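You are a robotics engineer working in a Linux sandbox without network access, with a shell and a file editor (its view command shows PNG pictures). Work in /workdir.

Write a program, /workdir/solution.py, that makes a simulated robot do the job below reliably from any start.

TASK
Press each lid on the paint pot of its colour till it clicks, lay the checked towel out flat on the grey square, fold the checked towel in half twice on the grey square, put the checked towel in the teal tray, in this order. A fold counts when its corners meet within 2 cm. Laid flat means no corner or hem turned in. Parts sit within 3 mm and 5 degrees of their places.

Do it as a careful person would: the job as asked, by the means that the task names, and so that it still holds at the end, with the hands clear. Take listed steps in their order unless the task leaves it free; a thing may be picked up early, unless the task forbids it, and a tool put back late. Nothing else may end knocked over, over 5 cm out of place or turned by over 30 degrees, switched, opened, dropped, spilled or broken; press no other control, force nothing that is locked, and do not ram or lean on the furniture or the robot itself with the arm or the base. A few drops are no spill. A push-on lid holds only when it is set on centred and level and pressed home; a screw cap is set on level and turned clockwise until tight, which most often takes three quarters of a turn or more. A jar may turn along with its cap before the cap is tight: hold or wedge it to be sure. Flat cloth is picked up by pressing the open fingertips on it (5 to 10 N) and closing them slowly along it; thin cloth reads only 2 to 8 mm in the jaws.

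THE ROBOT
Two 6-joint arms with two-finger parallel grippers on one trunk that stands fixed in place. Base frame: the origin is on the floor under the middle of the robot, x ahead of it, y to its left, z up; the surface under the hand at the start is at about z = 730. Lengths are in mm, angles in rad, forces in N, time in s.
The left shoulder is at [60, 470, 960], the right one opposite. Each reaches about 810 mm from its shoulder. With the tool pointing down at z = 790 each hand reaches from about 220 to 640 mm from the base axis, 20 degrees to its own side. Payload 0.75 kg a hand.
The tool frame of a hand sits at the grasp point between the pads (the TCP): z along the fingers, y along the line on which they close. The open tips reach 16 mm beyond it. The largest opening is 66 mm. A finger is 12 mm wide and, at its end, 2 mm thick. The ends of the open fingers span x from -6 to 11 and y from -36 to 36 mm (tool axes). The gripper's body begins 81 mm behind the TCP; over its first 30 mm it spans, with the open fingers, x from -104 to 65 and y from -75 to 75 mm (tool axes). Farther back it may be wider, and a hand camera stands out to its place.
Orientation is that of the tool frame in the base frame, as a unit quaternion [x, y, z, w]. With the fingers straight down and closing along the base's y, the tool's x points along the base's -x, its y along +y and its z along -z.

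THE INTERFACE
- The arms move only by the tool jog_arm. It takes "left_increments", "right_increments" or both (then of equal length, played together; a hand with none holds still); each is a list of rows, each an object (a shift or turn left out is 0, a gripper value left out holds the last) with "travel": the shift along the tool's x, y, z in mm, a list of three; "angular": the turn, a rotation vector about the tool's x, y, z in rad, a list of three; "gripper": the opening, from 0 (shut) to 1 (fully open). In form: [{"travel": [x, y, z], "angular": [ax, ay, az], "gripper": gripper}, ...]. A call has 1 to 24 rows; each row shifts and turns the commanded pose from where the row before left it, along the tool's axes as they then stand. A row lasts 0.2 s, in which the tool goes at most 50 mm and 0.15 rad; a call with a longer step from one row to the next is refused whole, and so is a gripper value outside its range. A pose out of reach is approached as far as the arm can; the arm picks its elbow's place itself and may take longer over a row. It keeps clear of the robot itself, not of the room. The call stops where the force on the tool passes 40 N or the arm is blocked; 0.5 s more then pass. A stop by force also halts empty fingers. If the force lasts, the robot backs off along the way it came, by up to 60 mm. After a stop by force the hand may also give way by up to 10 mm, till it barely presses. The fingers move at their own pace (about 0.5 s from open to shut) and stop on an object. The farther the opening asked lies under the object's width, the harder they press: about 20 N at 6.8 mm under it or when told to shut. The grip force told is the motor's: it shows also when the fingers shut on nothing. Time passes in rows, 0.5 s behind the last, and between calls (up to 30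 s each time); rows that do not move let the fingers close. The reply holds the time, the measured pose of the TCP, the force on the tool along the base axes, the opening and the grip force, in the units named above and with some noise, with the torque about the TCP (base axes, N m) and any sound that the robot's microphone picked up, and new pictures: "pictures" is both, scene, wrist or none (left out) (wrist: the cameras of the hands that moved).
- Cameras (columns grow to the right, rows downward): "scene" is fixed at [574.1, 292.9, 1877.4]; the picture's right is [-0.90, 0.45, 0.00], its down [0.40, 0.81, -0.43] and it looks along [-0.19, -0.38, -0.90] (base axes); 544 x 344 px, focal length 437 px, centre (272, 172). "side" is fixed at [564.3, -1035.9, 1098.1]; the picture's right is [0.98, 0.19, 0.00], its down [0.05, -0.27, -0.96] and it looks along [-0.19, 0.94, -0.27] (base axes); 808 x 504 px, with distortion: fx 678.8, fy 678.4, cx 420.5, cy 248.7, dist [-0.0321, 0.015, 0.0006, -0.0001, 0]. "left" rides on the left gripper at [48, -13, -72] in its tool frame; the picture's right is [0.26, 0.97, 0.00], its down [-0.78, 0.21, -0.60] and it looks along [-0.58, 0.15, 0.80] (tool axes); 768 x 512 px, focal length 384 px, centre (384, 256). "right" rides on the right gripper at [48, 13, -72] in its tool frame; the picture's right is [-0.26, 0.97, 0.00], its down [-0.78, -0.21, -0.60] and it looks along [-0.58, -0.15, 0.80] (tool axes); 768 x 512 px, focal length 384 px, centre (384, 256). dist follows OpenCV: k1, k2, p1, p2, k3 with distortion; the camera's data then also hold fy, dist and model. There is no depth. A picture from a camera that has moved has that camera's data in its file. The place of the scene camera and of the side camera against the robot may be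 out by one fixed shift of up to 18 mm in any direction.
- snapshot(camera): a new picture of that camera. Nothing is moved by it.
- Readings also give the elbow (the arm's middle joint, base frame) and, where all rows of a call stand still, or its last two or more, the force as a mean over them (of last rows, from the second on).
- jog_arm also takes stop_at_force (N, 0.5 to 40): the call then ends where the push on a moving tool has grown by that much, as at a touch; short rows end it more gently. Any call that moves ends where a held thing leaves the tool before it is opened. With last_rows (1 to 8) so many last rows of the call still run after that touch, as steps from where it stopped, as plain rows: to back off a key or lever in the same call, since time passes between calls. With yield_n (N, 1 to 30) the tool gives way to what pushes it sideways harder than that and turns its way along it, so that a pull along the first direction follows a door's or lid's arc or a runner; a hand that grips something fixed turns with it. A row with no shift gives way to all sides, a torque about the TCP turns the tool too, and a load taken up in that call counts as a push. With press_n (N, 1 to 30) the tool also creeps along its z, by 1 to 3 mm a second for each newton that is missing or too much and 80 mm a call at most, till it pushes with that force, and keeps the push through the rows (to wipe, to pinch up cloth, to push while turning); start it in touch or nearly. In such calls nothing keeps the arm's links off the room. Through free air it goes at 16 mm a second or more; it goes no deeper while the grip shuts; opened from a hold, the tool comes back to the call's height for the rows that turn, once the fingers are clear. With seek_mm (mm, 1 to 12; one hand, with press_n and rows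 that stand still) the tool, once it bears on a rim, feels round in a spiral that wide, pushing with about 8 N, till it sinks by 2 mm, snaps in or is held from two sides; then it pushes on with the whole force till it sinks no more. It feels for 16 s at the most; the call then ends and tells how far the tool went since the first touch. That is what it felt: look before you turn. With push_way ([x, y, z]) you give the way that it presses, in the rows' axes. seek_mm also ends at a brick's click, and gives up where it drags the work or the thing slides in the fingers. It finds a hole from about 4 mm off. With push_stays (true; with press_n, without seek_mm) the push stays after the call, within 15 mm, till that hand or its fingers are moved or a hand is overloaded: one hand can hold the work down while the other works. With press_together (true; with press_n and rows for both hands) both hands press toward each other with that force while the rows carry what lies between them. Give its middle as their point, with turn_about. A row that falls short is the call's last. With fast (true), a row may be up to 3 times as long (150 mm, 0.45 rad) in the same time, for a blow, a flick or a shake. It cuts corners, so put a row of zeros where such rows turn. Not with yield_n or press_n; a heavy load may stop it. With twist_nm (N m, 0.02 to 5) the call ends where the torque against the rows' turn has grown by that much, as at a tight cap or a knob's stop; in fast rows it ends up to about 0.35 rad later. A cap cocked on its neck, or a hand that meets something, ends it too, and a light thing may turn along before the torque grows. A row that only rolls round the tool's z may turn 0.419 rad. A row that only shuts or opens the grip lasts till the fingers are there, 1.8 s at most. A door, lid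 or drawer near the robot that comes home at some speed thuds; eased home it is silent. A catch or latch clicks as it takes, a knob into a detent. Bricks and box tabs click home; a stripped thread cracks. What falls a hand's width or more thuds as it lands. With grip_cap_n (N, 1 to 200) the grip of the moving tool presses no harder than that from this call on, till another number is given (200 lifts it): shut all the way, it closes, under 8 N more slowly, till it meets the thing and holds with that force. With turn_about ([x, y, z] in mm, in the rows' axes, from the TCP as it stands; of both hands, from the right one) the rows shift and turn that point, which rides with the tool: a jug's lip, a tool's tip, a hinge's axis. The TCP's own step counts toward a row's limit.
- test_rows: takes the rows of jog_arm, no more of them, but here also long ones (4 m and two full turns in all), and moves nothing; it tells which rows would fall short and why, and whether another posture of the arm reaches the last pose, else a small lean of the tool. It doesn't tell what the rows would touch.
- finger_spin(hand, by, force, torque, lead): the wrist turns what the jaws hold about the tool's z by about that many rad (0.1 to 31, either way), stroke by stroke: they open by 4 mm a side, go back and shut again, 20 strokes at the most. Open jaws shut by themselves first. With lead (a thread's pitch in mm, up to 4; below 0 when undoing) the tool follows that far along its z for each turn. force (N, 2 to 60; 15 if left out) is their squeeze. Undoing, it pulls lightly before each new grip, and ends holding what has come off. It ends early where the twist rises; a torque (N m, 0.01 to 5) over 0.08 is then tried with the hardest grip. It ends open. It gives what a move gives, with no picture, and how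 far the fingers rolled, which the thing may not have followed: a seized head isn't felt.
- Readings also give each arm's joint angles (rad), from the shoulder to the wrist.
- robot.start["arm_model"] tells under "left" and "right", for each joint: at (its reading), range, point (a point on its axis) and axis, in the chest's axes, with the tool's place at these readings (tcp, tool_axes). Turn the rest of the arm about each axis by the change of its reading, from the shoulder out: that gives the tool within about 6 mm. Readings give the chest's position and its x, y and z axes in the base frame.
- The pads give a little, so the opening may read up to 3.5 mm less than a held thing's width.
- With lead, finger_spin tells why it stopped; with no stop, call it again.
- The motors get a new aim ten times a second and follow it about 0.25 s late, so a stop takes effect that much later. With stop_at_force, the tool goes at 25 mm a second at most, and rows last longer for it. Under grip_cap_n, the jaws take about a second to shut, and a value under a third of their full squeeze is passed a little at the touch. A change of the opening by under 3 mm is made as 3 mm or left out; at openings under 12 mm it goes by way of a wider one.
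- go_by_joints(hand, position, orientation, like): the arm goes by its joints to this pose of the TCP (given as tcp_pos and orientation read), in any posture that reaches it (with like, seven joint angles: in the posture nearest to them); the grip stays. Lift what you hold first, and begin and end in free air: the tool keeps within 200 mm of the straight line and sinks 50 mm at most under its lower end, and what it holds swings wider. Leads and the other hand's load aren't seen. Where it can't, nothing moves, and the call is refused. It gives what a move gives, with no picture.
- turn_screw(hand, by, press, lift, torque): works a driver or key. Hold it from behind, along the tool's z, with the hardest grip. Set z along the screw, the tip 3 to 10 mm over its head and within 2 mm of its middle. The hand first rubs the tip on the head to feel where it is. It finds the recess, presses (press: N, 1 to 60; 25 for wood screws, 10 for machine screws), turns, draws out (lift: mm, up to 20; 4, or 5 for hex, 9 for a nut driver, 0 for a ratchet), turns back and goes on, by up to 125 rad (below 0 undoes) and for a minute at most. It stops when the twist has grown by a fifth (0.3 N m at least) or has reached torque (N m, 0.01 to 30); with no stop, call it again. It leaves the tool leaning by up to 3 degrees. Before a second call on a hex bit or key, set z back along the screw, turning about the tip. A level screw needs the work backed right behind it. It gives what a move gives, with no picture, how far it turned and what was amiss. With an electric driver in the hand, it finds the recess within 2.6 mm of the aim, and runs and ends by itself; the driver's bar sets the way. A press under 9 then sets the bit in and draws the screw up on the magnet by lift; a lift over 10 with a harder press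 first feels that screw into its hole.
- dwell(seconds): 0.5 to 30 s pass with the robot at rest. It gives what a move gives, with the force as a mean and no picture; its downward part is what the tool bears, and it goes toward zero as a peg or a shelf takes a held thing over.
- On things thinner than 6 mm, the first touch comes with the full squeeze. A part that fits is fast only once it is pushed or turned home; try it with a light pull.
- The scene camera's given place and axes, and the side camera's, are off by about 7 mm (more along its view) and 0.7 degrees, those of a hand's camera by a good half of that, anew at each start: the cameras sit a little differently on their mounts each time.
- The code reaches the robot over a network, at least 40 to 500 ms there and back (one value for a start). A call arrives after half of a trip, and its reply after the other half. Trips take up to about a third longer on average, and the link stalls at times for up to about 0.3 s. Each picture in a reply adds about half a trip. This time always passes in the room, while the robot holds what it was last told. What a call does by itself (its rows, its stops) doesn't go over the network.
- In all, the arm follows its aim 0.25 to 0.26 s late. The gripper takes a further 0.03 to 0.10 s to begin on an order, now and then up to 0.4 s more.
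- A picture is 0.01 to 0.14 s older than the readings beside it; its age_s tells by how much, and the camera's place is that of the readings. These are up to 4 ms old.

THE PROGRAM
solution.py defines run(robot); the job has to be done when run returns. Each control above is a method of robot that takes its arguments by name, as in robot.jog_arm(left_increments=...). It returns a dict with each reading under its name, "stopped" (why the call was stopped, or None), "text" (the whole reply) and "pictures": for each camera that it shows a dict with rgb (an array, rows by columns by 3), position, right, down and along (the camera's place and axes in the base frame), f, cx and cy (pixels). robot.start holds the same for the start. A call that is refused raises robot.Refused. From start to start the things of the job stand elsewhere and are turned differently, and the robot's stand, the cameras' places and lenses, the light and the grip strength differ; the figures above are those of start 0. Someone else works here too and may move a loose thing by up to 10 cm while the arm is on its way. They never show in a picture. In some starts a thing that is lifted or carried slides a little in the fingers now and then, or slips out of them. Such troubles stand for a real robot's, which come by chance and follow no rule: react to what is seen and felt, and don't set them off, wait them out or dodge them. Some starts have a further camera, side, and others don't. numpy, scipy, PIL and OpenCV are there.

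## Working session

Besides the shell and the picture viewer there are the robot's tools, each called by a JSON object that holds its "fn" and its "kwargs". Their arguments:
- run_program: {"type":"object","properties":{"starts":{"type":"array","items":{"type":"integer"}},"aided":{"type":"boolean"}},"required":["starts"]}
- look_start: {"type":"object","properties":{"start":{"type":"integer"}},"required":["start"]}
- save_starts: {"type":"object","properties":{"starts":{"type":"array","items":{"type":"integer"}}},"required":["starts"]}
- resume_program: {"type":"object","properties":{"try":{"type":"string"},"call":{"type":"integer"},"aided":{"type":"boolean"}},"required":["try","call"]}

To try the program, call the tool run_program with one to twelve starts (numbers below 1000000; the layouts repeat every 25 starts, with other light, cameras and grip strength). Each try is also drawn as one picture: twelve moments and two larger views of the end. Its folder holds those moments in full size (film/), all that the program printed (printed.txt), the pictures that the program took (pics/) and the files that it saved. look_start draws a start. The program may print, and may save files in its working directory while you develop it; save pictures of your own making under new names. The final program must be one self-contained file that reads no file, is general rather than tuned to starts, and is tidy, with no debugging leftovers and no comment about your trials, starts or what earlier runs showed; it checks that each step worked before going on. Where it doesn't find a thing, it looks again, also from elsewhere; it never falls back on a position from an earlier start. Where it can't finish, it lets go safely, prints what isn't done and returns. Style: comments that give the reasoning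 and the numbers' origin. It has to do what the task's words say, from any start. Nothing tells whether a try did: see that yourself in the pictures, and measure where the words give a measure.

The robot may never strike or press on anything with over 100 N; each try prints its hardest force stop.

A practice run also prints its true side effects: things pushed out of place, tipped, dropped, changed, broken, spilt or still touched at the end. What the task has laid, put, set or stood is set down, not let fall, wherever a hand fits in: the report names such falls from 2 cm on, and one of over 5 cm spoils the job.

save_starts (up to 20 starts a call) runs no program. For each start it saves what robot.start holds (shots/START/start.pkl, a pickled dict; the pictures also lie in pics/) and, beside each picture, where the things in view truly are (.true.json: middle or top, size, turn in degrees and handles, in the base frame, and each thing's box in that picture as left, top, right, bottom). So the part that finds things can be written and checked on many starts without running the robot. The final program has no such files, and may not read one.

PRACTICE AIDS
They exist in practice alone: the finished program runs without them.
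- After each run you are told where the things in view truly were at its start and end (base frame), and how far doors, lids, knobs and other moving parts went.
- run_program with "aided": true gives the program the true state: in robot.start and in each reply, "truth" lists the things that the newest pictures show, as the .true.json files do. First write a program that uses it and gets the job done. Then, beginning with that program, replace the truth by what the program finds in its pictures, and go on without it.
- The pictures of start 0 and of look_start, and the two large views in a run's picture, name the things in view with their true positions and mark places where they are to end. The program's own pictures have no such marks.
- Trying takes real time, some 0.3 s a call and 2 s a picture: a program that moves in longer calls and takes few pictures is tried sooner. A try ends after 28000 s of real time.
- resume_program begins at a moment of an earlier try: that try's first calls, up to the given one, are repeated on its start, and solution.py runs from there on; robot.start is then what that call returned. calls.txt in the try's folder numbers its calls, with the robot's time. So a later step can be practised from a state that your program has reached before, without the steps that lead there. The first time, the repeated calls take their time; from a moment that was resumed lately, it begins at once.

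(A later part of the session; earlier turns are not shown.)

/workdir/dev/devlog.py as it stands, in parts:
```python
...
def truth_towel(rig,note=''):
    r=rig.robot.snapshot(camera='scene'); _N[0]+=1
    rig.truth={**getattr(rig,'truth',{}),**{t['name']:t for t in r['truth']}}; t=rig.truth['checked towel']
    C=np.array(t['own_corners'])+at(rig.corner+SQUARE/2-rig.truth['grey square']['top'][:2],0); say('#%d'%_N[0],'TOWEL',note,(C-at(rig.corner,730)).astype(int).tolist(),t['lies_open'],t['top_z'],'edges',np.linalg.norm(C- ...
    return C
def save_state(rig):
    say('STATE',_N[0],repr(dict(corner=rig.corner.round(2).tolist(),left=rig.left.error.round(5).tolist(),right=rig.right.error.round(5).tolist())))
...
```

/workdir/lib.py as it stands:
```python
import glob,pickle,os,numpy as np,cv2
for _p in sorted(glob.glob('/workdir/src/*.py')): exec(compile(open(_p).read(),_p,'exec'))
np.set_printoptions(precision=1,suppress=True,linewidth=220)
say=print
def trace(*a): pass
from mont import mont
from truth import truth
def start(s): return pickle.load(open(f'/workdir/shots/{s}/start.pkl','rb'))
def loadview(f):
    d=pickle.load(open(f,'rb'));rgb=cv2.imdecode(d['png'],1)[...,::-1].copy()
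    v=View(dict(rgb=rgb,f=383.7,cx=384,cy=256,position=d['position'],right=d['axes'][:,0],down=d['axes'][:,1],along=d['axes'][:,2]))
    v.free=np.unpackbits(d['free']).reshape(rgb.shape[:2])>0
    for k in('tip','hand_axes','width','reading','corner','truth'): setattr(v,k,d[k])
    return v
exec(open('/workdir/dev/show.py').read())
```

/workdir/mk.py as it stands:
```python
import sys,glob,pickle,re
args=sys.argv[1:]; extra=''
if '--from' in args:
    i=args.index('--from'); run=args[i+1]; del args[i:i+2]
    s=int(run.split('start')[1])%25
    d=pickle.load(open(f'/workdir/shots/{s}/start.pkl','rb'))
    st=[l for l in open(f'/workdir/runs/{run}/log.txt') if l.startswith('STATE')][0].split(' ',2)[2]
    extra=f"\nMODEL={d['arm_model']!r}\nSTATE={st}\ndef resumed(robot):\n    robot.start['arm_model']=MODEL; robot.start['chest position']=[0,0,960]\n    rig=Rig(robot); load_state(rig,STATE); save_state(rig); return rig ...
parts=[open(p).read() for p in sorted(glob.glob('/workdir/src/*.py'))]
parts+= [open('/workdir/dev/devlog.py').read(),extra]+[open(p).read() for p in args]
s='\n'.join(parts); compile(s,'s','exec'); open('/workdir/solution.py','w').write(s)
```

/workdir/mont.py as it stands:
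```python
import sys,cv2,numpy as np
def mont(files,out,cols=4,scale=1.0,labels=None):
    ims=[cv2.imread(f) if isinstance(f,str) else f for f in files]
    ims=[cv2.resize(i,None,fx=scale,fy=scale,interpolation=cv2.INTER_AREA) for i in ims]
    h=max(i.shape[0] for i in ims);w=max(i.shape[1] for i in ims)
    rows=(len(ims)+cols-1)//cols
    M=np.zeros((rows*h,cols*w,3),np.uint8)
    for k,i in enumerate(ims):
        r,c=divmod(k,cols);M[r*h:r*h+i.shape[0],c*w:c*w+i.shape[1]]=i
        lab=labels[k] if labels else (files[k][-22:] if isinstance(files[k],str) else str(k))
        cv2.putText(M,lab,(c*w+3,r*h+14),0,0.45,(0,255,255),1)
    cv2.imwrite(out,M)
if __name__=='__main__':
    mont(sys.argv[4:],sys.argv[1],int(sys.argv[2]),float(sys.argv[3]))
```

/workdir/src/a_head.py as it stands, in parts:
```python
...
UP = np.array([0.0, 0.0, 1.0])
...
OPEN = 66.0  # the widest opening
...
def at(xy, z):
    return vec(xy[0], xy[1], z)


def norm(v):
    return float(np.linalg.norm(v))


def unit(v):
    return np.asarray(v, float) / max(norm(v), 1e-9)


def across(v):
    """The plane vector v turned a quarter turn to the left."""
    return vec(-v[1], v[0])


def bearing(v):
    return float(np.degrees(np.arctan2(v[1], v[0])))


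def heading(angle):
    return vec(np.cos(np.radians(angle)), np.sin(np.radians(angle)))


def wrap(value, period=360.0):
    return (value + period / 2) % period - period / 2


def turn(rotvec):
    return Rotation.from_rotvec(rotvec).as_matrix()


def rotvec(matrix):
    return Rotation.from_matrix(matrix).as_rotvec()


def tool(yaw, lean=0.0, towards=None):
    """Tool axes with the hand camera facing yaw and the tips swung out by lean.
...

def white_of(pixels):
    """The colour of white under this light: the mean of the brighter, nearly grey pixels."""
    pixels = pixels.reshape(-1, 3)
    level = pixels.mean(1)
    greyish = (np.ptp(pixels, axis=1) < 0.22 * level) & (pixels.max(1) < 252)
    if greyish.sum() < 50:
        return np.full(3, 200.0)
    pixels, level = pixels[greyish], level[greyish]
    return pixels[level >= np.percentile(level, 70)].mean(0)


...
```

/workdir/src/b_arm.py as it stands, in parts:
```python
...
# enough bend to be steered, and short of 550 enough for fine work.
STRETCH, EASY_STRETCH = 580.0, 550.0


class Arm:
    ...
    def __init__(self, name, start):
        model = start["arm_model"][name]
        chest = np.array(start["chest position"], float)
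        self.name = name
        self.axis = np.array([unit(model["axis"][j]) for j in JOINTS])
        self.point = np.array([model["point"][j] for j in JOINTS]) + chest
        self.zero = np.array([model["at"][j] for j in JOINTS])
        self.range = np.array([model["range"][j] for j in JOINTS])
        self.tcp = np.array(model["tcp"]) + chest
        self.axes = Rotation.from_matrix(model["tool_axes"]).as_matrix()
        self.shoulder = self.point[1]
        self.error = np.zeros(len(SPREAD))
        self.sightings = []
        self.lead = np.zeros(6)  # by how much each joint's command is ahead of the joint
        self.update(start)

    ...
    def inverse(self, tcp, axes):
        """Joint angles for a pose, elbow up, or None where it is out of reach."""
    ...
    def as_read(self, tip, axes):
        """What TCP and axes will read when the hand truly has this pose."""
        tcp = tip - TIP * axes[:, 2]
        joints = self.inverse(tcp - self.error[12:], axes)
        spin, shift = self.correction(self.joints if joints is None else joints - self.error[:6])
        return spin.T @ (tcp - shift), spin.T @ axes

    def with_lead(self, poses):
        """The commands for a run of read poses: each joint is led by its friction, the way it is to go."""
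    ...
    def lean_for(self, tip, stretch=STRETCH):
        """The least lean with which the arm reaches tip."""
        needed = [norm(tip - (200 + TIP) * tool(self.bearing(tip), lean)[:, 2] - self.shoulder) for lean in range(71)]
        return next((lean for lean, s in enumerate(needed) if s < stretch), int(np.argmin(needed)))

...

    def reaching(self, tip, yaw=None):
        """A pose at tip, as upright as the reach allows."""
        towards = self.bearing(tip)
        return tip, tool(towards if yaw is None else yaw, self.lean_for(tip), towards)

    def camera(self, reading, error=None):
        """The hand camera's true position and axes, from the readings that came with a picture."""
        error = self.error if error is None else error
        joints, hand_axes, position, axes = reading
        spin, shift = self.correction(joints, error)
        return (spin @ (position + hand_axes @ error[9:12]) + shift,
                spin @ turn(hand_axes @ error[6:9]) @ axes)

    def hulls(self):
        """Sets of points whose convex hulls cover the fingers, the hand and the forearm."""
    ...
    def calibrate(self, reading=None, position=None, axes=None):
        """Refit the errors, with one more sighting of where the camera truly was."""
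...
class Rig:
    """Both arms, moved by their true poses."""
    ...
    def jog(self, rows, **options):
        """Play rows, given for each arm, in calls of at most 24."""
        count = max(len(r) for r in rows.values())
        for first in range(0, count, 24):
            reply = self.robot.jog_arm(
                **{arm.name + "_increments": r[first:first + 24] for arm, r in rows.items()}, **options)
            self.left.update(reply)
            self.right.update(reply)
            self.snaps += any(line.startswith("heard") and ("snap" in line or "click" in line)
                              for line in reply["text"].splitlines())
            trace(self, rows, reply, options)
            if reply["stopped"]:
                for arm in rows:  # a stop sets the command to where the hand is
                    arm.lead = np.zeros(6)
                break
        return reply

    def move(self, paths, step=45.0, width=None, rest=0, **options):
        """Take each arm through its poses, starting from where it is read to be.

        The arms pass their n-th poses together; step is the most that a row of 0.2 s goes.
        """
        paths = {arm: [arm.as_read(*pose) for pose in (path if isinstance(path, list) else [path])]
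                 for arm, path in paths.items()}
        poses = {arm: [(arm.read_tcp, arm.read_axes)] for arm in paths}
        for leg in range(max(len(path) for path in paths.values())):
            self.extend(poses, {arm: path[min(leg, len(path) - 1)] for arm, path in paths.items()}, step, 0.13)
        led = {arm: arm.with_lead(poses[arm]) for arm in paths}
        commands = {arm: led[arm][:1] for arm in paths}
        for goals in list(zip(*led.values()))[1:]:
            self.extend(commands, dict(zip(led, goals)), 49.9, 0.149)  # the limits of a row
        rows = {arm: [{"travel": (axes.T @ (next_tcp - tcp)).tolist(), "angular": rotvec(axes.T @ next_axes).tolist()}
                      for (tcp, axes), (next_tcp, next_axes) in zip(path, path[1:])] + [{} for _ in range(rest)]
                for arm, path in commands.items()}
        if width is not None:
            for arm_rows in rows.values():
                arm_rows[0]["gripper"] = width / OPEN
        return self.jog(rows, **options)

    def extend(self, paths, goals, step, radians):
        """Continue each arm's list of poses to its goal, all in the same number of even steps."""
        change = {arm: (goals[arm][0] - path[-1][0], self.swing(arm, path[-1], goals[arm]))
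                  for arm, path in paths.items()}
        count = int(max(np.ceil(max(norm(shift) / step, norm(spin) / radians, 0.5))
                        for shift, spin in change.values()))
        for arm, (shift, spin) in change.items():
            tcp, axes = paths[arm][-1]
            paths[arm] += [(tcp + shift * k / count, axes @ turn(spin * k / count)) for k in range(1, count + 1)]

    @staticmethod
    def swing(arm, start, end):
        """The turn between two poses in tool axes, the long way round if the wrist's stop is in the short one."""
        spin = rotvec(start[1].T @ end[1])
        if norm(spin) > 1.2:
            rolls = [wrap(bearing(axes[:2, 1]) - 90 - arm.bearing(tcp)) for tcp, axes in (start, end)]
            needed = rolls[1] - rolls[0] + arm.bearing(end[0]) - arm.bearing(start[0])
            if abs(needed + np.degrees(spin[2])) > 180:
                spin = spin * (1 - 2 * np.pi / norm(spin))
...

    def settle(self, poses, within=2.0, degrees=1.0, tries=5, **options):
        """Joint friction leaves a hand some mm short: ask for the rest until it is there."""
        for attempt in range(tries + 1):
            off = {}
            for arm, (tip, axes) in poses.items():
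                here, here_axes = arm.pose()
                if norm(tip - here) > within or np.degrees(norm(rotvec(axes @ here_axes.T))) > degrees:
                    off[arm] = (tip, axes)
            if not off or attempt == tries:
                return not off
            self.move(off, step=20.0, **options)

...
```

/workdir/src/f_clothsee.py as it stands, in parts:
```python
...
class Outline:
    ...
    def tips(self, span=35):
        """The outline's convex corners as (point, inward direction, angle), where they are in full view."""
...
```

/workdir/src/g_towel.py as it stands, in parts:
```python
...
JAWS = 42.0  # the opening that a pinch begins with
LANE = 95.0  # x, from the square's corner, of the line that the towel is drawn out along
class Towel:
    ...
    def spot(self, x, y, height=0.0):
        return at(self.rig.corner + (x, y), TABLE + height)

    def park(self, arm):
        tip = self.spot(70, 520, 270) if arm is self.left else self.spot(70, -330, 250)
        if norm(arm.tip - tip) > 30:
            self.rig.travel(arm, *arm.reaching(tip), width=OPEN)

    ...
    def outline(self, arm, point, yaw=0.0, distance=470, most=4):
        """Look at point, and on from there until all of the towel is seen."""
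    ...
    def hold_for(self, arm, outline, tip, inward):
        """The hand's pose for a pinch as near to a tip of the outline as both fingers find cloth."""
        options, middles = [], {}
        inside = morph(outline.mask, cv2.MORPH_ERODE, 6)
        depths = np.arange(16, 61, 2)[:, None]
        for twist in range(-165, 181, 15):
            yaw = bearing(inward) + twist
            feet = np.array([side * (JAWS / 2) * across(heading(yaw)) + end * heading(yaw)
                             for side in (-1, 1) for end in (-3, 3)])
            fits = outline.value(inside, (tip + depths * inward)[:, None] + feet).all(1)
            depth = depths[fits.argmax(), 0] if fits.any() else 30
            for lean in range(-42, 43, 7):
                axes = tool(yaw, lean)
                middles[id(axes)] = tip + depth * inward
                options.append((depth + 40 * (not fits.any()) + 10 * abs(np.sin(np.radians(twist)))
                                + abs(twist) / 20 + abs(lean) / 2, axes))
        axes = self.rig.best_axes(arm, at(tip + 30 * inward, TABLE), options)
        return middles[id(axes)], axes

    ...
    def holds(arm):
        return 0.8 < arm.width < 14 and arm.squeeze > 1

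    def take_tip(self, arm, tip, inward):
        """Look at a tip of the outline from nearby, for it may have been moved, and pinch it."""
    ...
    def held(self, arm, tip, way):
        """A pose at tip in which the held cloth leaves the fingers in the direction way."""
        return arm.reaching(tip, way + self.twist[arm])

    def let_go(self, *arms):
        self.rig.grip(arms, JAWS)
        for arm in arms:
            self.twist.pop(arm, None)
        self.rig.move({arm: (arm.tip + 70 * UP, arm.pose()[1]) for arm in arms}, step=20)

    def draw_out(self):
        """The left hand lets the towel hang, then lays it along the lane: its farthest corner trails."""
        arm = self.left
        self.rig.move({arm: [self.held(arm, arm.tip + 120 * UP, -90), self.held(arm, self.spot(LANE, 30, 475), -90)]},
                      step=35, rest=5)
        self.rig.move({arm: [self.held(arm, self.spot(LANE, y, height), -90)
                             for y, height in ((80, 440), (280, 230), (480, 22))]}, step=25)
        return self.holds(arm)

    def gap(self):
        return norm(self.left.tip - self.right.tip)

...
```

```bash
cd /workdir; for s in 0 1 3 5 8 9 15 23; do echo "== $s"; grep -E "TOWEL|LENGTH|PINCH|TAUT|^TIP|STOP" runs/018_start$s/log.txt | sed -e 's/edges.*//' -e 's/\.[0-9]\{3,\}//g' | cut -c1-150; done
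```

```text
== 0
#24 TOWEL  [[52, 5, 19], [68, -76, 1], [248, -243, 1], [197, -97, 16]] 0.28 788.0 
TIP [ 66.  -31.6] -59 depth 33 twist -45.0
PINCH left [ 83.4 -60.9] 4.5 19.7
#36 TOWEL drawn [[99, 536, 17], [77, 483, 1], [85, 178, 1], [133, 254, 1]] 0.36 778.0 
LENGTH 223
TIP [167.8 257.4] 167 depth 18 twist 0.0
#56 run/take_tip/pinch l t=137/289 [325.3 183.2 759.1] roll -0.1 lean 0 F [0 0 0] w 0.0 15.6 STOP  the held thing left the tool; the commanded
PINCH left [150.2 261.2] 0.0 15.6
TIP [100.8 539. ] -75 depth 46 twist 0.0
PINCH left [112.1 494.4] 3.6 20.0
#76 TOWEL drawn [[109, 520, 16], [70, 379, 1], [68, 148, 1], [151, 221, 1]] 0.35 783.0 
LENGTH 322
TIP [ 64.  149.7] 104 depth 28 twist 30.0
PINCH left [ 57.2 176.9] 0.0 13.8
TIP [ 72.6 519.3] -62 depth 38 twist 90.0
PINCH left [ 90.  485.5] 2.7 19.6
#108 TOWEL drawn [[97, 487, 1], [150, 338, 13], [113, 112, 1], [71, 243, 2]] 0.41 770.0 
LENGTH 356
== 1
#32 TOWEL  [[30, -5, 1], [46, -56, 5], [171, -249, 5], [116, -106, 37]] 0.23 808.0 
TIP [29.1  2. ] -59 depth 43 twist -30.0
PINCH left [ 51.2 -36.1] 3.1 24.0
#44 TOWEL drawn [[113, 512, 25], [64, 406, 1], [125, 199, 1], [41, 260, 1]] 0.28 795.0 
LENGTH 301
TIP [ 49.4 172.2] 87 depth 30 twist 0.0
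PINCH left [ 50.7 202.2] 2.9 21.1
#68 TOWEL drawn [[102, 220, 1], [69, 137, 8], [76, 399, 4], [104, 408, 7]] 0.3 776.0 
LENGTH 329
TIP [ 70.1 139.9] 49 depth 29 twist 0.0
PINCH left [ 89.5 162.8] 0.0 19.1
TIP [100.5 494.1] -100 depth 27 twist -75.0
PINCH left [ 95.2 466.6] 6.1 9.2
#100 TOWEL drawn [[99, 192, 2], [27, 166, 7], [79, 447, 5], [100, 442, 2]] 0.36 768.0 
LENGTH 338
TIP [ 53.1 132.3] 70 depth 24 twist 0.0
PINCH left [ 61.2 154.8] 3.2 3.2
#121 TOWEL drawn [[91, 325, 1], [116, 461, 1], [73, 198, 1], [127, 136, 6]] 0.36 778.0 
LENGTH 343
== 3
#26 TOWEL  [[40, 9, 19], [36, -81, 1], [250, -198, 1], [235, -149, 3]] 0.24 779.0 
TIP [ 27.8 -20.9] -52 depth 44.0 twist 0.0
PINCH left [ 54.7 -55.6] 5.4 22.3
#38 TOWEL drawn [[105, 517, 1], [103, 452, 1], [100, 135, 1], [175, 238, 4]] 0.31 782.0 
LENGTH 332
TIP [ 99.6 138.1] 113 depth 32 twist 0.0
PINCH left [ 86.8 167.4] 2.4 31.9
#62 TOWEL drawn [[76, 147, 1], [74, 195, 3], [106, 507, 29], [20, 294, 3]] 0.28 777.0 
LENGTH 340
TIP [156.  135.6] 146 depth 31 twist 0.0
PINCH left [129.4 153.4] 2.4 32.2
#82 TOWEL drawn [[112, 436, 1], [172, 365, 10], [77, 136, 1], [52, 198, 1]] 0.33 766.0 
LENGTH 354
TIP [140.1 115.2] 122 depth 32 twist 0.0
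PINCH left [122.9 142.2] 3.0 3.8
#103 TOWEL drawn [[41, 112, 7], [135, 176, 1], [105, 481, 1], [118, 370, 1]] 0.38 775.0 
LENGTH 365
TIP [-22.1 120.2] 35 depth 40.0 twist -15.0
PINCH left [ 10.5 143.4] 1.6 31.8
#123 TOWEL drawn [[120, 410, 1], [29, 416, 1], [97, 80, 1], [37, 109, 1]] 0.43 771.0 
LENGTH 387
TIP [167.   92.5] 134 depth 32 twist 120.0
PINCH right [144.4 115.2] 1.9 31.3
TAUT 403 [ 8.7  9.8  9.7 15.5 19.6]
#143 TOWEL diag [[137, 449, 1], [73, 393, 21], [103, 21, 74], [34, 110, 1]] 0.29 849.0 
#146 TOWEL ears [[93, 465, 10], [80, 389, 49], [99, 15, 87], [28, 109, 1]] 0.25 879.0 
TIP [ 73.3 391.7] -25 depth 36.0 twist -90.0
PINCH left [105.9 376.4] 0.0 25.0
TIP [ 84.5 385. ] -27 depth 31 twist -90.0
PINCH left [112.9 370.2] 2.4 7.8
TAUT 382 [7.7 8.  5.7 6.7 7.1]
#175 TOWEL hem [[124, 413, 27], [60, 328, 1], [105, -26, 84], [30, 86, 1]] 0.3 846.0 
#179 TOWEL laid [[172, 427, 88], [157, 346, 12], [151, -20, 116], [121, 75, 1]] 0.2 881.0 
#188 TOWEL flat [[162, 440, 1], [153, 354, 4], [171, 11, 1], [121, 81, 1]] 0.27 784.0 
== 5
#28 TOWEL  [[2, -25, 7], [24, -94, 1], [189, -255, 1], [137, -123, 43]] 0.24 787.0 
TIP [  6.5 -25. ] -60 depth 52 twist -45.0
PINCH left [ 32.2 -70.3] 3.5 33.1
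#40 TOWEL drawn [[108, 505, 45], [98, 415, 10], [46, 152, 1], [170, 266, 4]] 0.31 784.0 
LENGTH 337
TIP [ 46.8 133.6] 83 depth 29 twist 0.0
PINCH left [ 50.1 163.4] 11.5 29.3
#64 TOWEL drawn [[49, 113, 7], [95, 230, 12], [96, 482, 16], [29, 406, 3]] 0.38 781.0 
LENGTH 361
TIP [ 51.5 115.7] 75 depth 31 twist 0.0
PINCH left [ 59.7 146.6] 3.1 4.8
#84 TOWEL drawn [[104, 496, 44], [48, 274, 5], [68, 180, 1], [114, 152, 10]] 0.27 778.0 
LENGTH 319
TIP [ 34.4 147.2] 37 depth 36 twist 15.0
PINCH left [ 63. 169.] 3.8 32.8
#104 TOWEL drawn [[67, 111, 3], [58, 198, 8], [108, 471, 5], [74, 406, 5]] 0.31 779.0 
LENGTH 358
TIP [ 72.7 112.4] 53 depth 37 twist 0.0
PINCH left [ 95.5 142.8] 3.1 6.2
#124 TOWEL drawn [[103, 509, 38], [92, 310, 9], [125, 141, 2], [110, 147, 26]] 0.31 777.0 
LENGTH 325
== 8
#28 TOWEL  [[22, -11, 3], [54, -82, 1], [182, -252, 1], [231, -120, 5]] 0.31 784.0 
TIP [23.7 -6.8] -60 depth 57 twist -44
PINCH left [ 52.6 -57.2] 2.0 30.2
#40 TOWEL drawn [[111, 521, 12], [201, 305, 1], [134, 152, 1], [28, 228, 1]] 0.42 776.0 
LENGTH 350
TIP [123.3 125. ] 96 depth 27 twist -60.0
PINCH left [120.  152.8] 4.0 29.7
#64 TOWEL drawn [[166, 211, 2], [103, 215, 17], [106, 489, 1], [104, 310, 1]] 0.28 772.0 
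LENGTH 309
TIP [100.  163.2] 74 depth 16 twist 0.0
PINCH left [104.2 178.6] 2.8 4.3
#85 TOWEL drawn [[110, 458, 1], [78, 347, 1], [109, 206, 1], [154, 111, 12]] 0.32 774.0 
LENGTH 356
TIP [156.3 116.9] 101 depth 34.0 twist -60.0
PINCH left [149.8 150.3] 10.0 28.9
#106 TOWEL drawn [[162, 272, 1], [25, 140, 1], [148, 394, 1], [112, 482, 18]] 0.4 773.0 
LENGTH 353
TIP [ 41.3 123. ] 82 depth 26 twist 0.0
PINCH left [ 44.9 148.8] 2.0 30.1
#127 TOWEL drawn [[32, 318, 34], [100, 443, 1], [105, 201, 7], [159, 166, 1]] 0.27 783.0 
LENGTH 309
== 9
#24 TOWEL  [[103, -28, 1], [70, -88, 1], [244, -253, 7], [177, -138, 57]] 0.23 790.0 
TIP [ 87.1 -27. ] -80 depth 36.0 twist 15.0
PINCH left [ 93.  -62.6] 4.1 30.2
#36 TOWEL drawn [[75, 506, 41], [20, 373, 1], [65, 95, 1], [79, 282, 1]] 0.34 795.0 
LENGTH 375
TIP [63.8 98.1] 58 depth 48 twist 0.0
#55 run/take_tip/pinch l t=114/241 [321.5  59.1 758.4] roll 0.7 lean 1 F [-1  1 -3] w 0.0 23.9 STOP  the held thing left the tool; the commanded
PINCH left [ 88.9 139.1] 0.0 23.9
TIP [100.7 512.2] -72 depth 33 twist -75.0
PINCH left [110.9 479.8] 2.6 30.4
#74 TOWEL drawn [[103, 466, 5], [70, 343, 1], [72, 101, 5], [144, 228, 4]] 0.33 776.0 
LENGTH 363
TIP [ 80.9 107.7] 139 depth 30 twist -90.0
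PINCH left [ 58.2 127.2] 2.3 29.6
#95 TOWEL drawn [[75, 219, 9], [87, 187, 2], [101, 494, 6], [71, 277, 3]] 0.31 773.0 
LENGTH 277
TIP [ 86.5 187.7] 123 depth 33 twist 15.0
PINCH left [ 67.8 216.1] 0.0 21.2
== 15
#26 TOWEL  [[9, -28, 3], [47, -96, 1], [229, -253, 1], [228, -110, 31]] 0.3 786.0 
TIP [ 18.2 -26. ] -50 depth 50 twist -30.0
PINCH left [ 49.8 -64.8] 5.1 22.8
#38 TOWEL drawn [[112, 511, 8], [63, 467, 6], [46, 185, 1], [142, 269, 4]] 0.32 786.0 
LENGTH 260
TIP [ 96.3 523.7] -91 depth 30 twist 75.0
PINCH left [ 95.6 493.7] 3.8 3.4
#70 TOWEL drawn [[87, 481, 9], [114, 276, 4], [107, 145, 1], [11, 167, 1]] 0.42 769.0 
LENGTH 348
TIP [153.3 128.2] 112 depth 28 twist 0.0
PINCH left [142.6 154.1] 2.6 22.6
#90 TOWEL drawn [[52, 131, 8], [112, 312, 3], [145, 473, 6], [41, 258, 27]] 0.26 775.0 
LENGTH 337
TIP [ 53.3 133.4] 77 depth 52 twist 0.0
PINCH left [ 64.9 184.1] 1.9 23.1
#110 TOWEL drawn [[98, 529, 12], [124, 304, 1], [123, 105, 5], [45, 229, 5]] 0.37 767.0 
LENGTH 367
== 23
#28 TOWEL  [[-8, -37, 1], [4, -86, 1], [194, -238, 1], [96, -116, 40]] 0.24 785.0 
TIP [ -9.1 -34.9] -39 depth 34 twist 0.0
PINCH left [ 17.1 -56.5] 2.5 33.3
#40 TOWEL drawn [[101, 501, 19], [78, 441, 1], [84, 153, 1], [164, 191, 3]] 0.33 773.0 
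LENGTH 286
TIP [163.2 192.7] 157 depth 25 twist 0.0
PINCH left [139.1 202.7] 2.2 32.1
#65 TOWEL drawn [[21, 172, 1], [153, 101, 2], [104, 246, 23], [85, 493, 12]] 0.35 765.0 
LENGTH 369
TIP [153.4 103.4] 84 depth 30.0 twist 0.0
PINCH left [156.4 133.3] 0.0 25.5
TIP [104.  498.4] -101 depth 32 twist -90.0
PINCH left [ 97.5 467. ] 2.8 33.0
#100 run/draw_out l t=216/451 [392.7 695.4 734.2] roll -3.6 lean 4 F [2 2 6] w 2.8 32.7 STOP  the force on the tool passed its limit at 5
#101 TOWEL drawn [[-29, 342, 0], [166, 262, 1], [81, 453, 7], [104, 637, 1]] 0.42 761.0 
LENGTH 368
TIP [170.5 268.2] 124 depth 29 twist -90.0
PINCH left [153.3 292.8] 4.2 7.2
#121 TOWEL drawn [[164, 308, 1], [99, 384, 105], [114, 207, 1], [17, 119, 3]] 0.31 865.0 
LENGTH 286
```

```bash
cd /workdir && ls runs/018_start5 runs/018_start8 | grep '^o' | tr '\n' ' '; python3 mont.py tmp/m.png 4 0.5 runs/018_start5/o0[4-9]*.png runs/018_start5/o1*.png runs/018_start8/o0[4-9]*.png runs/018_start8/o1*.png; sed -n 60,75p runs/018_start5/log.txt | cut -c1-200; grep -A3 -B6 "^#100" runs/018_start23/log.txt | cut -c1-220
```

```text
o027.png o030.png o044.png o051.png o053.png o068.png o073.png o088.png o093.png o108.png o113.png o128.png o027.png o030.png o044.png o051.png o053.png o068.png o074.png o089.png o095.png o110.png o116.png o131.png OUTLINE 44 31783 [([48, 136], 86, 92), ([170, 267], -176, 105), ([123, 491], -127, 59), ([79, 490], -66, 90), ([37, 422], -81, 62), ([20, 372], 31, 86), ([34, 357], -98, 39)]
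LENGTH 337.7239100636292
#45 run/park/travel r t=92/196 [ 290.5 -417.8  975.3] roll 1.7 lean 2 F [4 1 0] w 66.1 0.0 
#46 run/let_go/grip l t=93/199 [319.6 386.3 750.1] roll 0.9 lean 1 F [ 2 -1  2] w 42.3 0.0 
#47 run/let_go l t=94/201 [319.  387.9 818.5] roll 1.0 lean 1 F [ 0  0 -3] w 42.3 0.1 
#48 outline/view_of/travel l t=99/206 [ 270.2  195.8 1095.4] roll 0.7 lean 1 F [-2  3 -3] w 66.1 0.0 
#49 outline/view_of/look l t=99/208 [ 270.2  195.5 1095.9] roll 0.7 lean 1 F [-3  4 -3] w 66.1 0.1 
#50 outline/view_of/travel l t=101/210 [ 151.8  125.6 1100.1] roll 0.1 lean 1 F [ 1 -5  2] w 66.1 0.0 
#51 outline/view_of/look l t=102/212 [ 150.7  125.6 1099.9] roll 0.1 lean 1 F [ 2 -4  2] w 66.1 0.1 
OUTLINE 51 34524 [([55, 128], 87, 88), ([170, 267], -177, 105), ([116, 527], -97, 69), ([70, 472], -18, 126)]
#52 take_tip/view_of/travel l t=106/215 [274.5  53.6 880.6] roll 0.5 lean 1 F [ 0 -1  1] w 66.1 0.2 
#53 take_tip/view_of/look l t=106/218 [274.7  53.2 879.8] roll 0.4 lean 1 F [1 0 2] w 66.1 0.0 
OUTLINE 53 35430 [([46, 133], 83, 95)]
TIP [ 46.8 133.6] 83.65756046627973 depth 29.99999999999999 twist 0.0
#54 take_tip/pinch/travel l t=108/220 [273.5  77.8 771.8] roll -0.0 lean 0 F [ 1 -1  2] w 42.0 0.1 
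#55 run/take_tip/pinch l t=110/223 [276.1  79.8 742. ] roll -0.0 lean 0 F [0 2 2] w 42.0 0.0 
#95 run/take_tip/pinch l t=206/415 [381.2 532.7 733.8] roll 0.4 lean 1 F [ 4 -1  8] w 3.0 32.9 
#96 run/take_tip/pinch l t=208/418 [380.8 533.7 760.6] roll -0.3 lean 0 F [ 2 -1 -2] w 2.8 33.0 
PINCH left [ 97.5 467. ] 2.8 33.0
#97 run/draw_out l t=210/425 [380.2 471.3 930. ] roll 3.9 lean 5 F [ 0  0 -3] w 2.8 33.0  left hand out of reach, approached as far as the arm can: row 7 (row 7: joint 6 at its end (1 is at the shoulder); short by 25.0 m
#98 run/draw_out l t=211/427 [380.4 470.9 931.1] roll 4.1 lean 5 F [ 0  0 -3] w 2.8 32.8 
#99 run/draw_out l t=212/430 [380.5 467.6 933.8] roll 4.3 lean 5 F [ 1  0 -3] w 2.8 33.5  left hand out of reach, approached as far as the arm can: row 1 (row 1: joint 6 at its end (1 is at the shoulder); short by 19.0 m
#100 run/draw_out l t=216/451 [392.7 695.4 734.2] roll -3.6 lean 4 F [2 2 6] w 2.8 32.7 STOP  the force on the tool passed its limit at 5
#101 TOWEL drawn [[-29, 342, 0], [166, 262, 1], [81, 453, 7], [104, 637, 1]] 0.42 761.0 edges [210.8 210.1 184.5 323.6]
#102 outline/view_of/travel r t=219/462 [321.1  30.8 966.3] roll -2.3 lean 18 F [-3 -5 -1] w 66.0 0.1 
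#103 outline/view_of/look r t=220/467 [321.5  32.3 965.9] roll -2.4 lean 19 F [-2 -5 -1] w 66.0 0.0 
```

View /workdir/tmp/m.png

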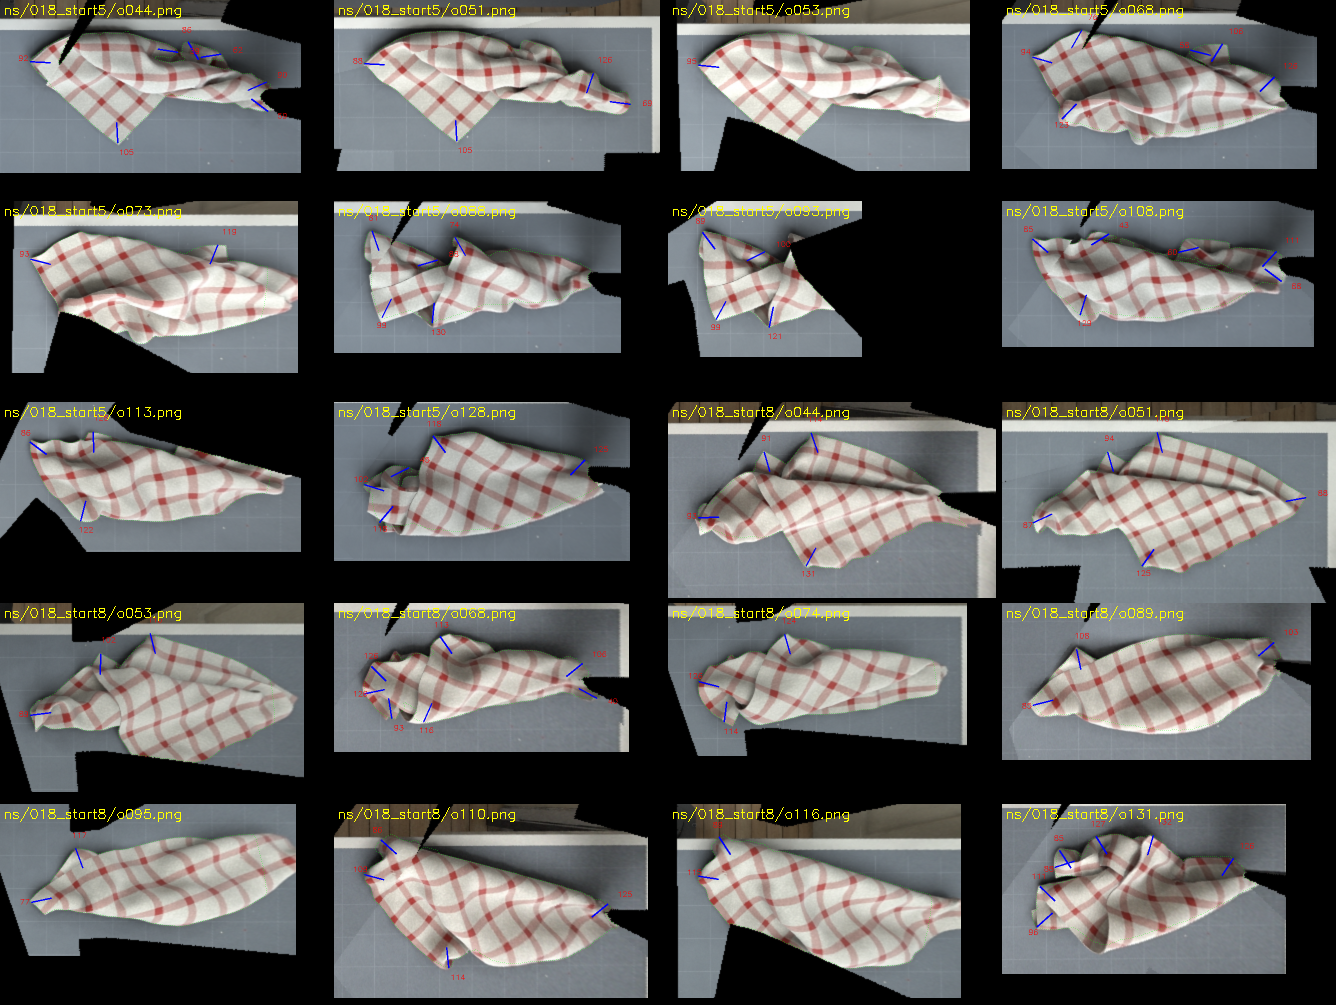

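```bash
cd /workdir && python3 - <<'E'
import pickle
d=pickle.load(open('shots/0/start.pkl','rb')); print(d['arm_model']['left']['range'])
s=open('src/b_arm.py').read()
old=s[s.index('    def move(self, paths'):s.index('    def settle(self')]
new='''    def move(self, paths, step=45.0, width=None, rest=0, **options):
        """Take each arm through its poses, starting from where it is read to be.

        The arms pass their n-th poses together; step is the most that a row of 0.2 s goes.
        """
        paths = {arm: path if isinstance(path, list) else [path] for arm, path in paths.items()}
        legs = [dict(zip(paths, goals)) for goals in zip(*paths.values())]
        poses = {arm: [(arm.read_tcp, arm.read_axes)] for arm in paths}
        for leg in legs:
            self.extend(poses, {arm: arm.as_read(*goal) for arm, goal in leg.items()}, step, 0.13)
        if len(legs) > 1 and any(arm.inverse(*pose) is None for arm in poses for pose in poses[arm]):
            # Rows are relative, so one that falls short would shift all later legs: start each afresh.
            for leg in legs:
                reply = self.move(leg, step, width, rest * (leg is legs[-1]), **options)
                if reply["stopped"]:
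                    break
            return reply
        led = {arm: arm.with_lead(poses[arm]) for arm in paths}
        commands = {arm: led[arm][:1] for arm in paths}
        for goals in list(zip(*led.values()))[1:]:
            self.extend(commands, dict(zip(led, goals)), 49.9, 0.145)  # the limits of a row
        rows = {arm: [{"travel": (axes.T @ (next_tcp - tcp)).tolist(), "angular": rotvec(axes.T @ next_axes).tolist()}
                      for (tcp, axes), (next_tcp, next_axes) in zip(path, path[1:])] + [{} for _ in range(rest)]
                for arm, path in commands.items()}
        if width is not None:
            for arm_rows in rows.values():
                arm_rows[0]["gripper"] = width / OPEN
        return self.jog(rows, **options)

    @staticmethod
    def extend(paths, goals, step, radians):
        """Continue each arm's list of poses to its goal, all in the same number of even steps."""
        ends = {arm: arm.ends(path[-1], goals[arm]) for arm, path in paths.items()}
        count = int(max(np.ceil(max(norm((end - start)[:3]) / step, norm((end - start)[3:]) / radians, 0.5))
                        for start, end in ends.values()))
        while True:
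            more = {arm: [(x[:3], turn(at(x[3:5], 0)) @ tool(np.degrees(x[5])))
                          for x in np.linspace(start, end, count + 1)] for arm, (start, end) in ends.items()}
            if all(norm(rotvec(a[1].T @ b[1])) <= radians for path in more.values() for a, b in zip(path, path[1:])):
                break
            count += 1
        for arm, path in more.items():
            paths[arm] += path[1:]

'''
s=s.replace(old,new)
s=s.replace('''    def reaching(self, tip, yaw=None):
        """A pose at tip, as upright as the reach allows."""
        towards = self.bearing(tip)
        return tip, tool(towards if yaw is None else yaw, self.lean_for(tip), towards)
''','''    def reaching(self, tip, yaw=None):
        """A pose at tip, as upright as the reach allows and as near to yaw as the wrist's stops do."""
        towards = self.bearing(tip)
        roll = 0.0 if yaw is None else np.clip(wrap(yaw - towards), -ROLL, ROLL)
        return tip, tool(towards + roll, self.lean_for(tip), towards)

    def ends(self, start, end):
        """Two poses as position, tilt and yaw (rad), the yaw going the long way if the wrist's stop is in the short."""
        (tilt, yaw), (end_tilt, end_yaw) = tilt_and_yaw(start[1]), tilt_and_yaw(end[1])
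        change, swing = wrap(end_yaw - yaw), self.bearing(end[0]) - self.bearing(start[0])
        if abs(change - swing) > 15:
            change = wrap(end_yaw - self.bearing(end[0])) - wrap(yaw - self.bearing(start[0])) + swing
        return np.r_[start[0], tilt, np.radians(yaw)], np.r_[end[0], end_tilt, np.radians(yaw + change)]
''')
s=s.replace('''STRETCH, EASY_STRETCH = 580.0, 550.0
''','''STRETCH, EASY_STRETCH = 580.0, 550.0
ROLL = 160.0  # the hand turns half a turn either way from the arm's bearing; this leaves a margin
''')
s=s.replace('''            if reply["stopped"]:
                for arm in rows:''','''            if reply["stopped"]:
                for arm in rows:''')
open('src/b_arm.py','w').write(s)
s=open('src/a_head.py').read()
s=s.replace('''def white_of(''','''def tilt_and_yaw(axes):
    """Tool axes split into a turn about a level axis (x and y, rad) and the yaw of the upright hand."""
    axis = np.cross(-UP, axes[:, 2])
    tilt = unit(axis) * np.arctan2(norm(axis), -axes[2, 2])
    return tilt[:2], bearing(-(turn(-tilt) @ axes)[:2, 0])


def white_of(''')
open('src/a_head.py','w').write(s)
s=open('src/g_towel.py').read()
s=s.replace('''        for twist in range(-165, 181, 15):
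            yaw''','''        side = 1 if arm is self.left else -1
        for twist in side * np.arange(-45, 121, 15):  # the wrist can keep these while the cloth is carried
            yaw''')
s=s.replace("[side * (JAWS / 2) * across(heading(yaw)) + end * heading(yaw)\n                             for side in (-1, 1) for end in (-3, 3)]","[jaw * (JAWS / 2) * across(heading(yaw)) + end * heading(yaw)\n                             for jaw in (-1, 1) for end in (-3, 3)]")
old=s[s.index('    def draw_out(self'):s.index('    def gap(')]
new='''    def draw_out(self, shake=False):
        """The left hand lets the towel hang, then lays it along the lane: its farthest corner trails."""
        arm = self.left
        first = -150 - self.rig.corner[1]
        self.rig.move({arm: [self.held(arm, arm.tip + 150 * UP, -90), self.held(arm, self.spot(LANE, first + 100, 500), -90)]},
                      step=35, rest=3)
        truth_towel(self.rig,'hang %s'%(arm.tip-at(self.rig.corner,730)))
        if shake:
            down = arm.read_axes.T @ -UP
            self.rig.jog({arm: [{"travel": (d * down).tolist()} for d in (-70, 70, -70, 70, -70, 70, 0, 0, 0)]}, fast=True)
            truth_towel(self.rig,'shaken')
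        self.rig.move({arm: self.held(arm, self.spot(LANE, first, 465), -90)}, step=20, rest=3)
        self.rig.move({arm: [self.held(arm, self.spot(LANE, y, height), -90)
                             for y, height in ((190, 370), (400, 150), (490, 40))]}, step=25)
        return self.holds(arm)

'''
s=s.replace(old,new)
open('src/g_towel.py','w').write(s)
E
cat > tmp/t2.py <<'E'
exec(open('lib.py').read())
for y,l,t in ((30,0,0),(100,30,-40),(-170,44,20)):
    A=tool(y,l,t); tl,yw=tilt_and_yaw(A); print(yw,np.degrees(tl),np.abs(turn(at(tl,0))@tool(yw)-A).max())
E
python3 -c "exec(open('tmp/t2.py').read())"
cat > dev/e16.py <<'E'
def run(robot):
    rig=Rig(robot); L,R=rig.left,rig.right
    calibrate(rig); save_state(rig); T=Towel(rig)
    T.park(R)
    o=T.outline(L,T.spot(90,-60),-60,400); truth_towel(rig)
    tip=max(o.tips(),key=lambda t:t[0][1]-0.3*t[0][0])
    for k in range(3):
        if (T.take_tip(L,*tip[:2]) or T.take_tip(L,*tip[:2])) and T.draw_out(shake=True):
            truth_towel(rig,'drawn')
        T.let_go(L)
        o=T.outline(L,T.spot(LANE,150),-90); tip=min(o.tips(),key=lambda t:t[0][1]+0.5*max(0,t[2]-95))
E
python3 mk.py dev/e16.py
```

```text
[[-3.05433, 3.05433], [-1.81514, 1.22173], [0.0, 0.0], [0.03491, 3.10669], [-3.05433, 3.05433], [-1.8326, 2.19911], [-3.05433, 3.05433]]
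29.999999999999996 [ 0. -0.] 0.0
100.0 [-19.3 -23. ] 5.551115123125783e-17
-170.0 [ 15.  -41.3] 1.1102230246251565e-16
```

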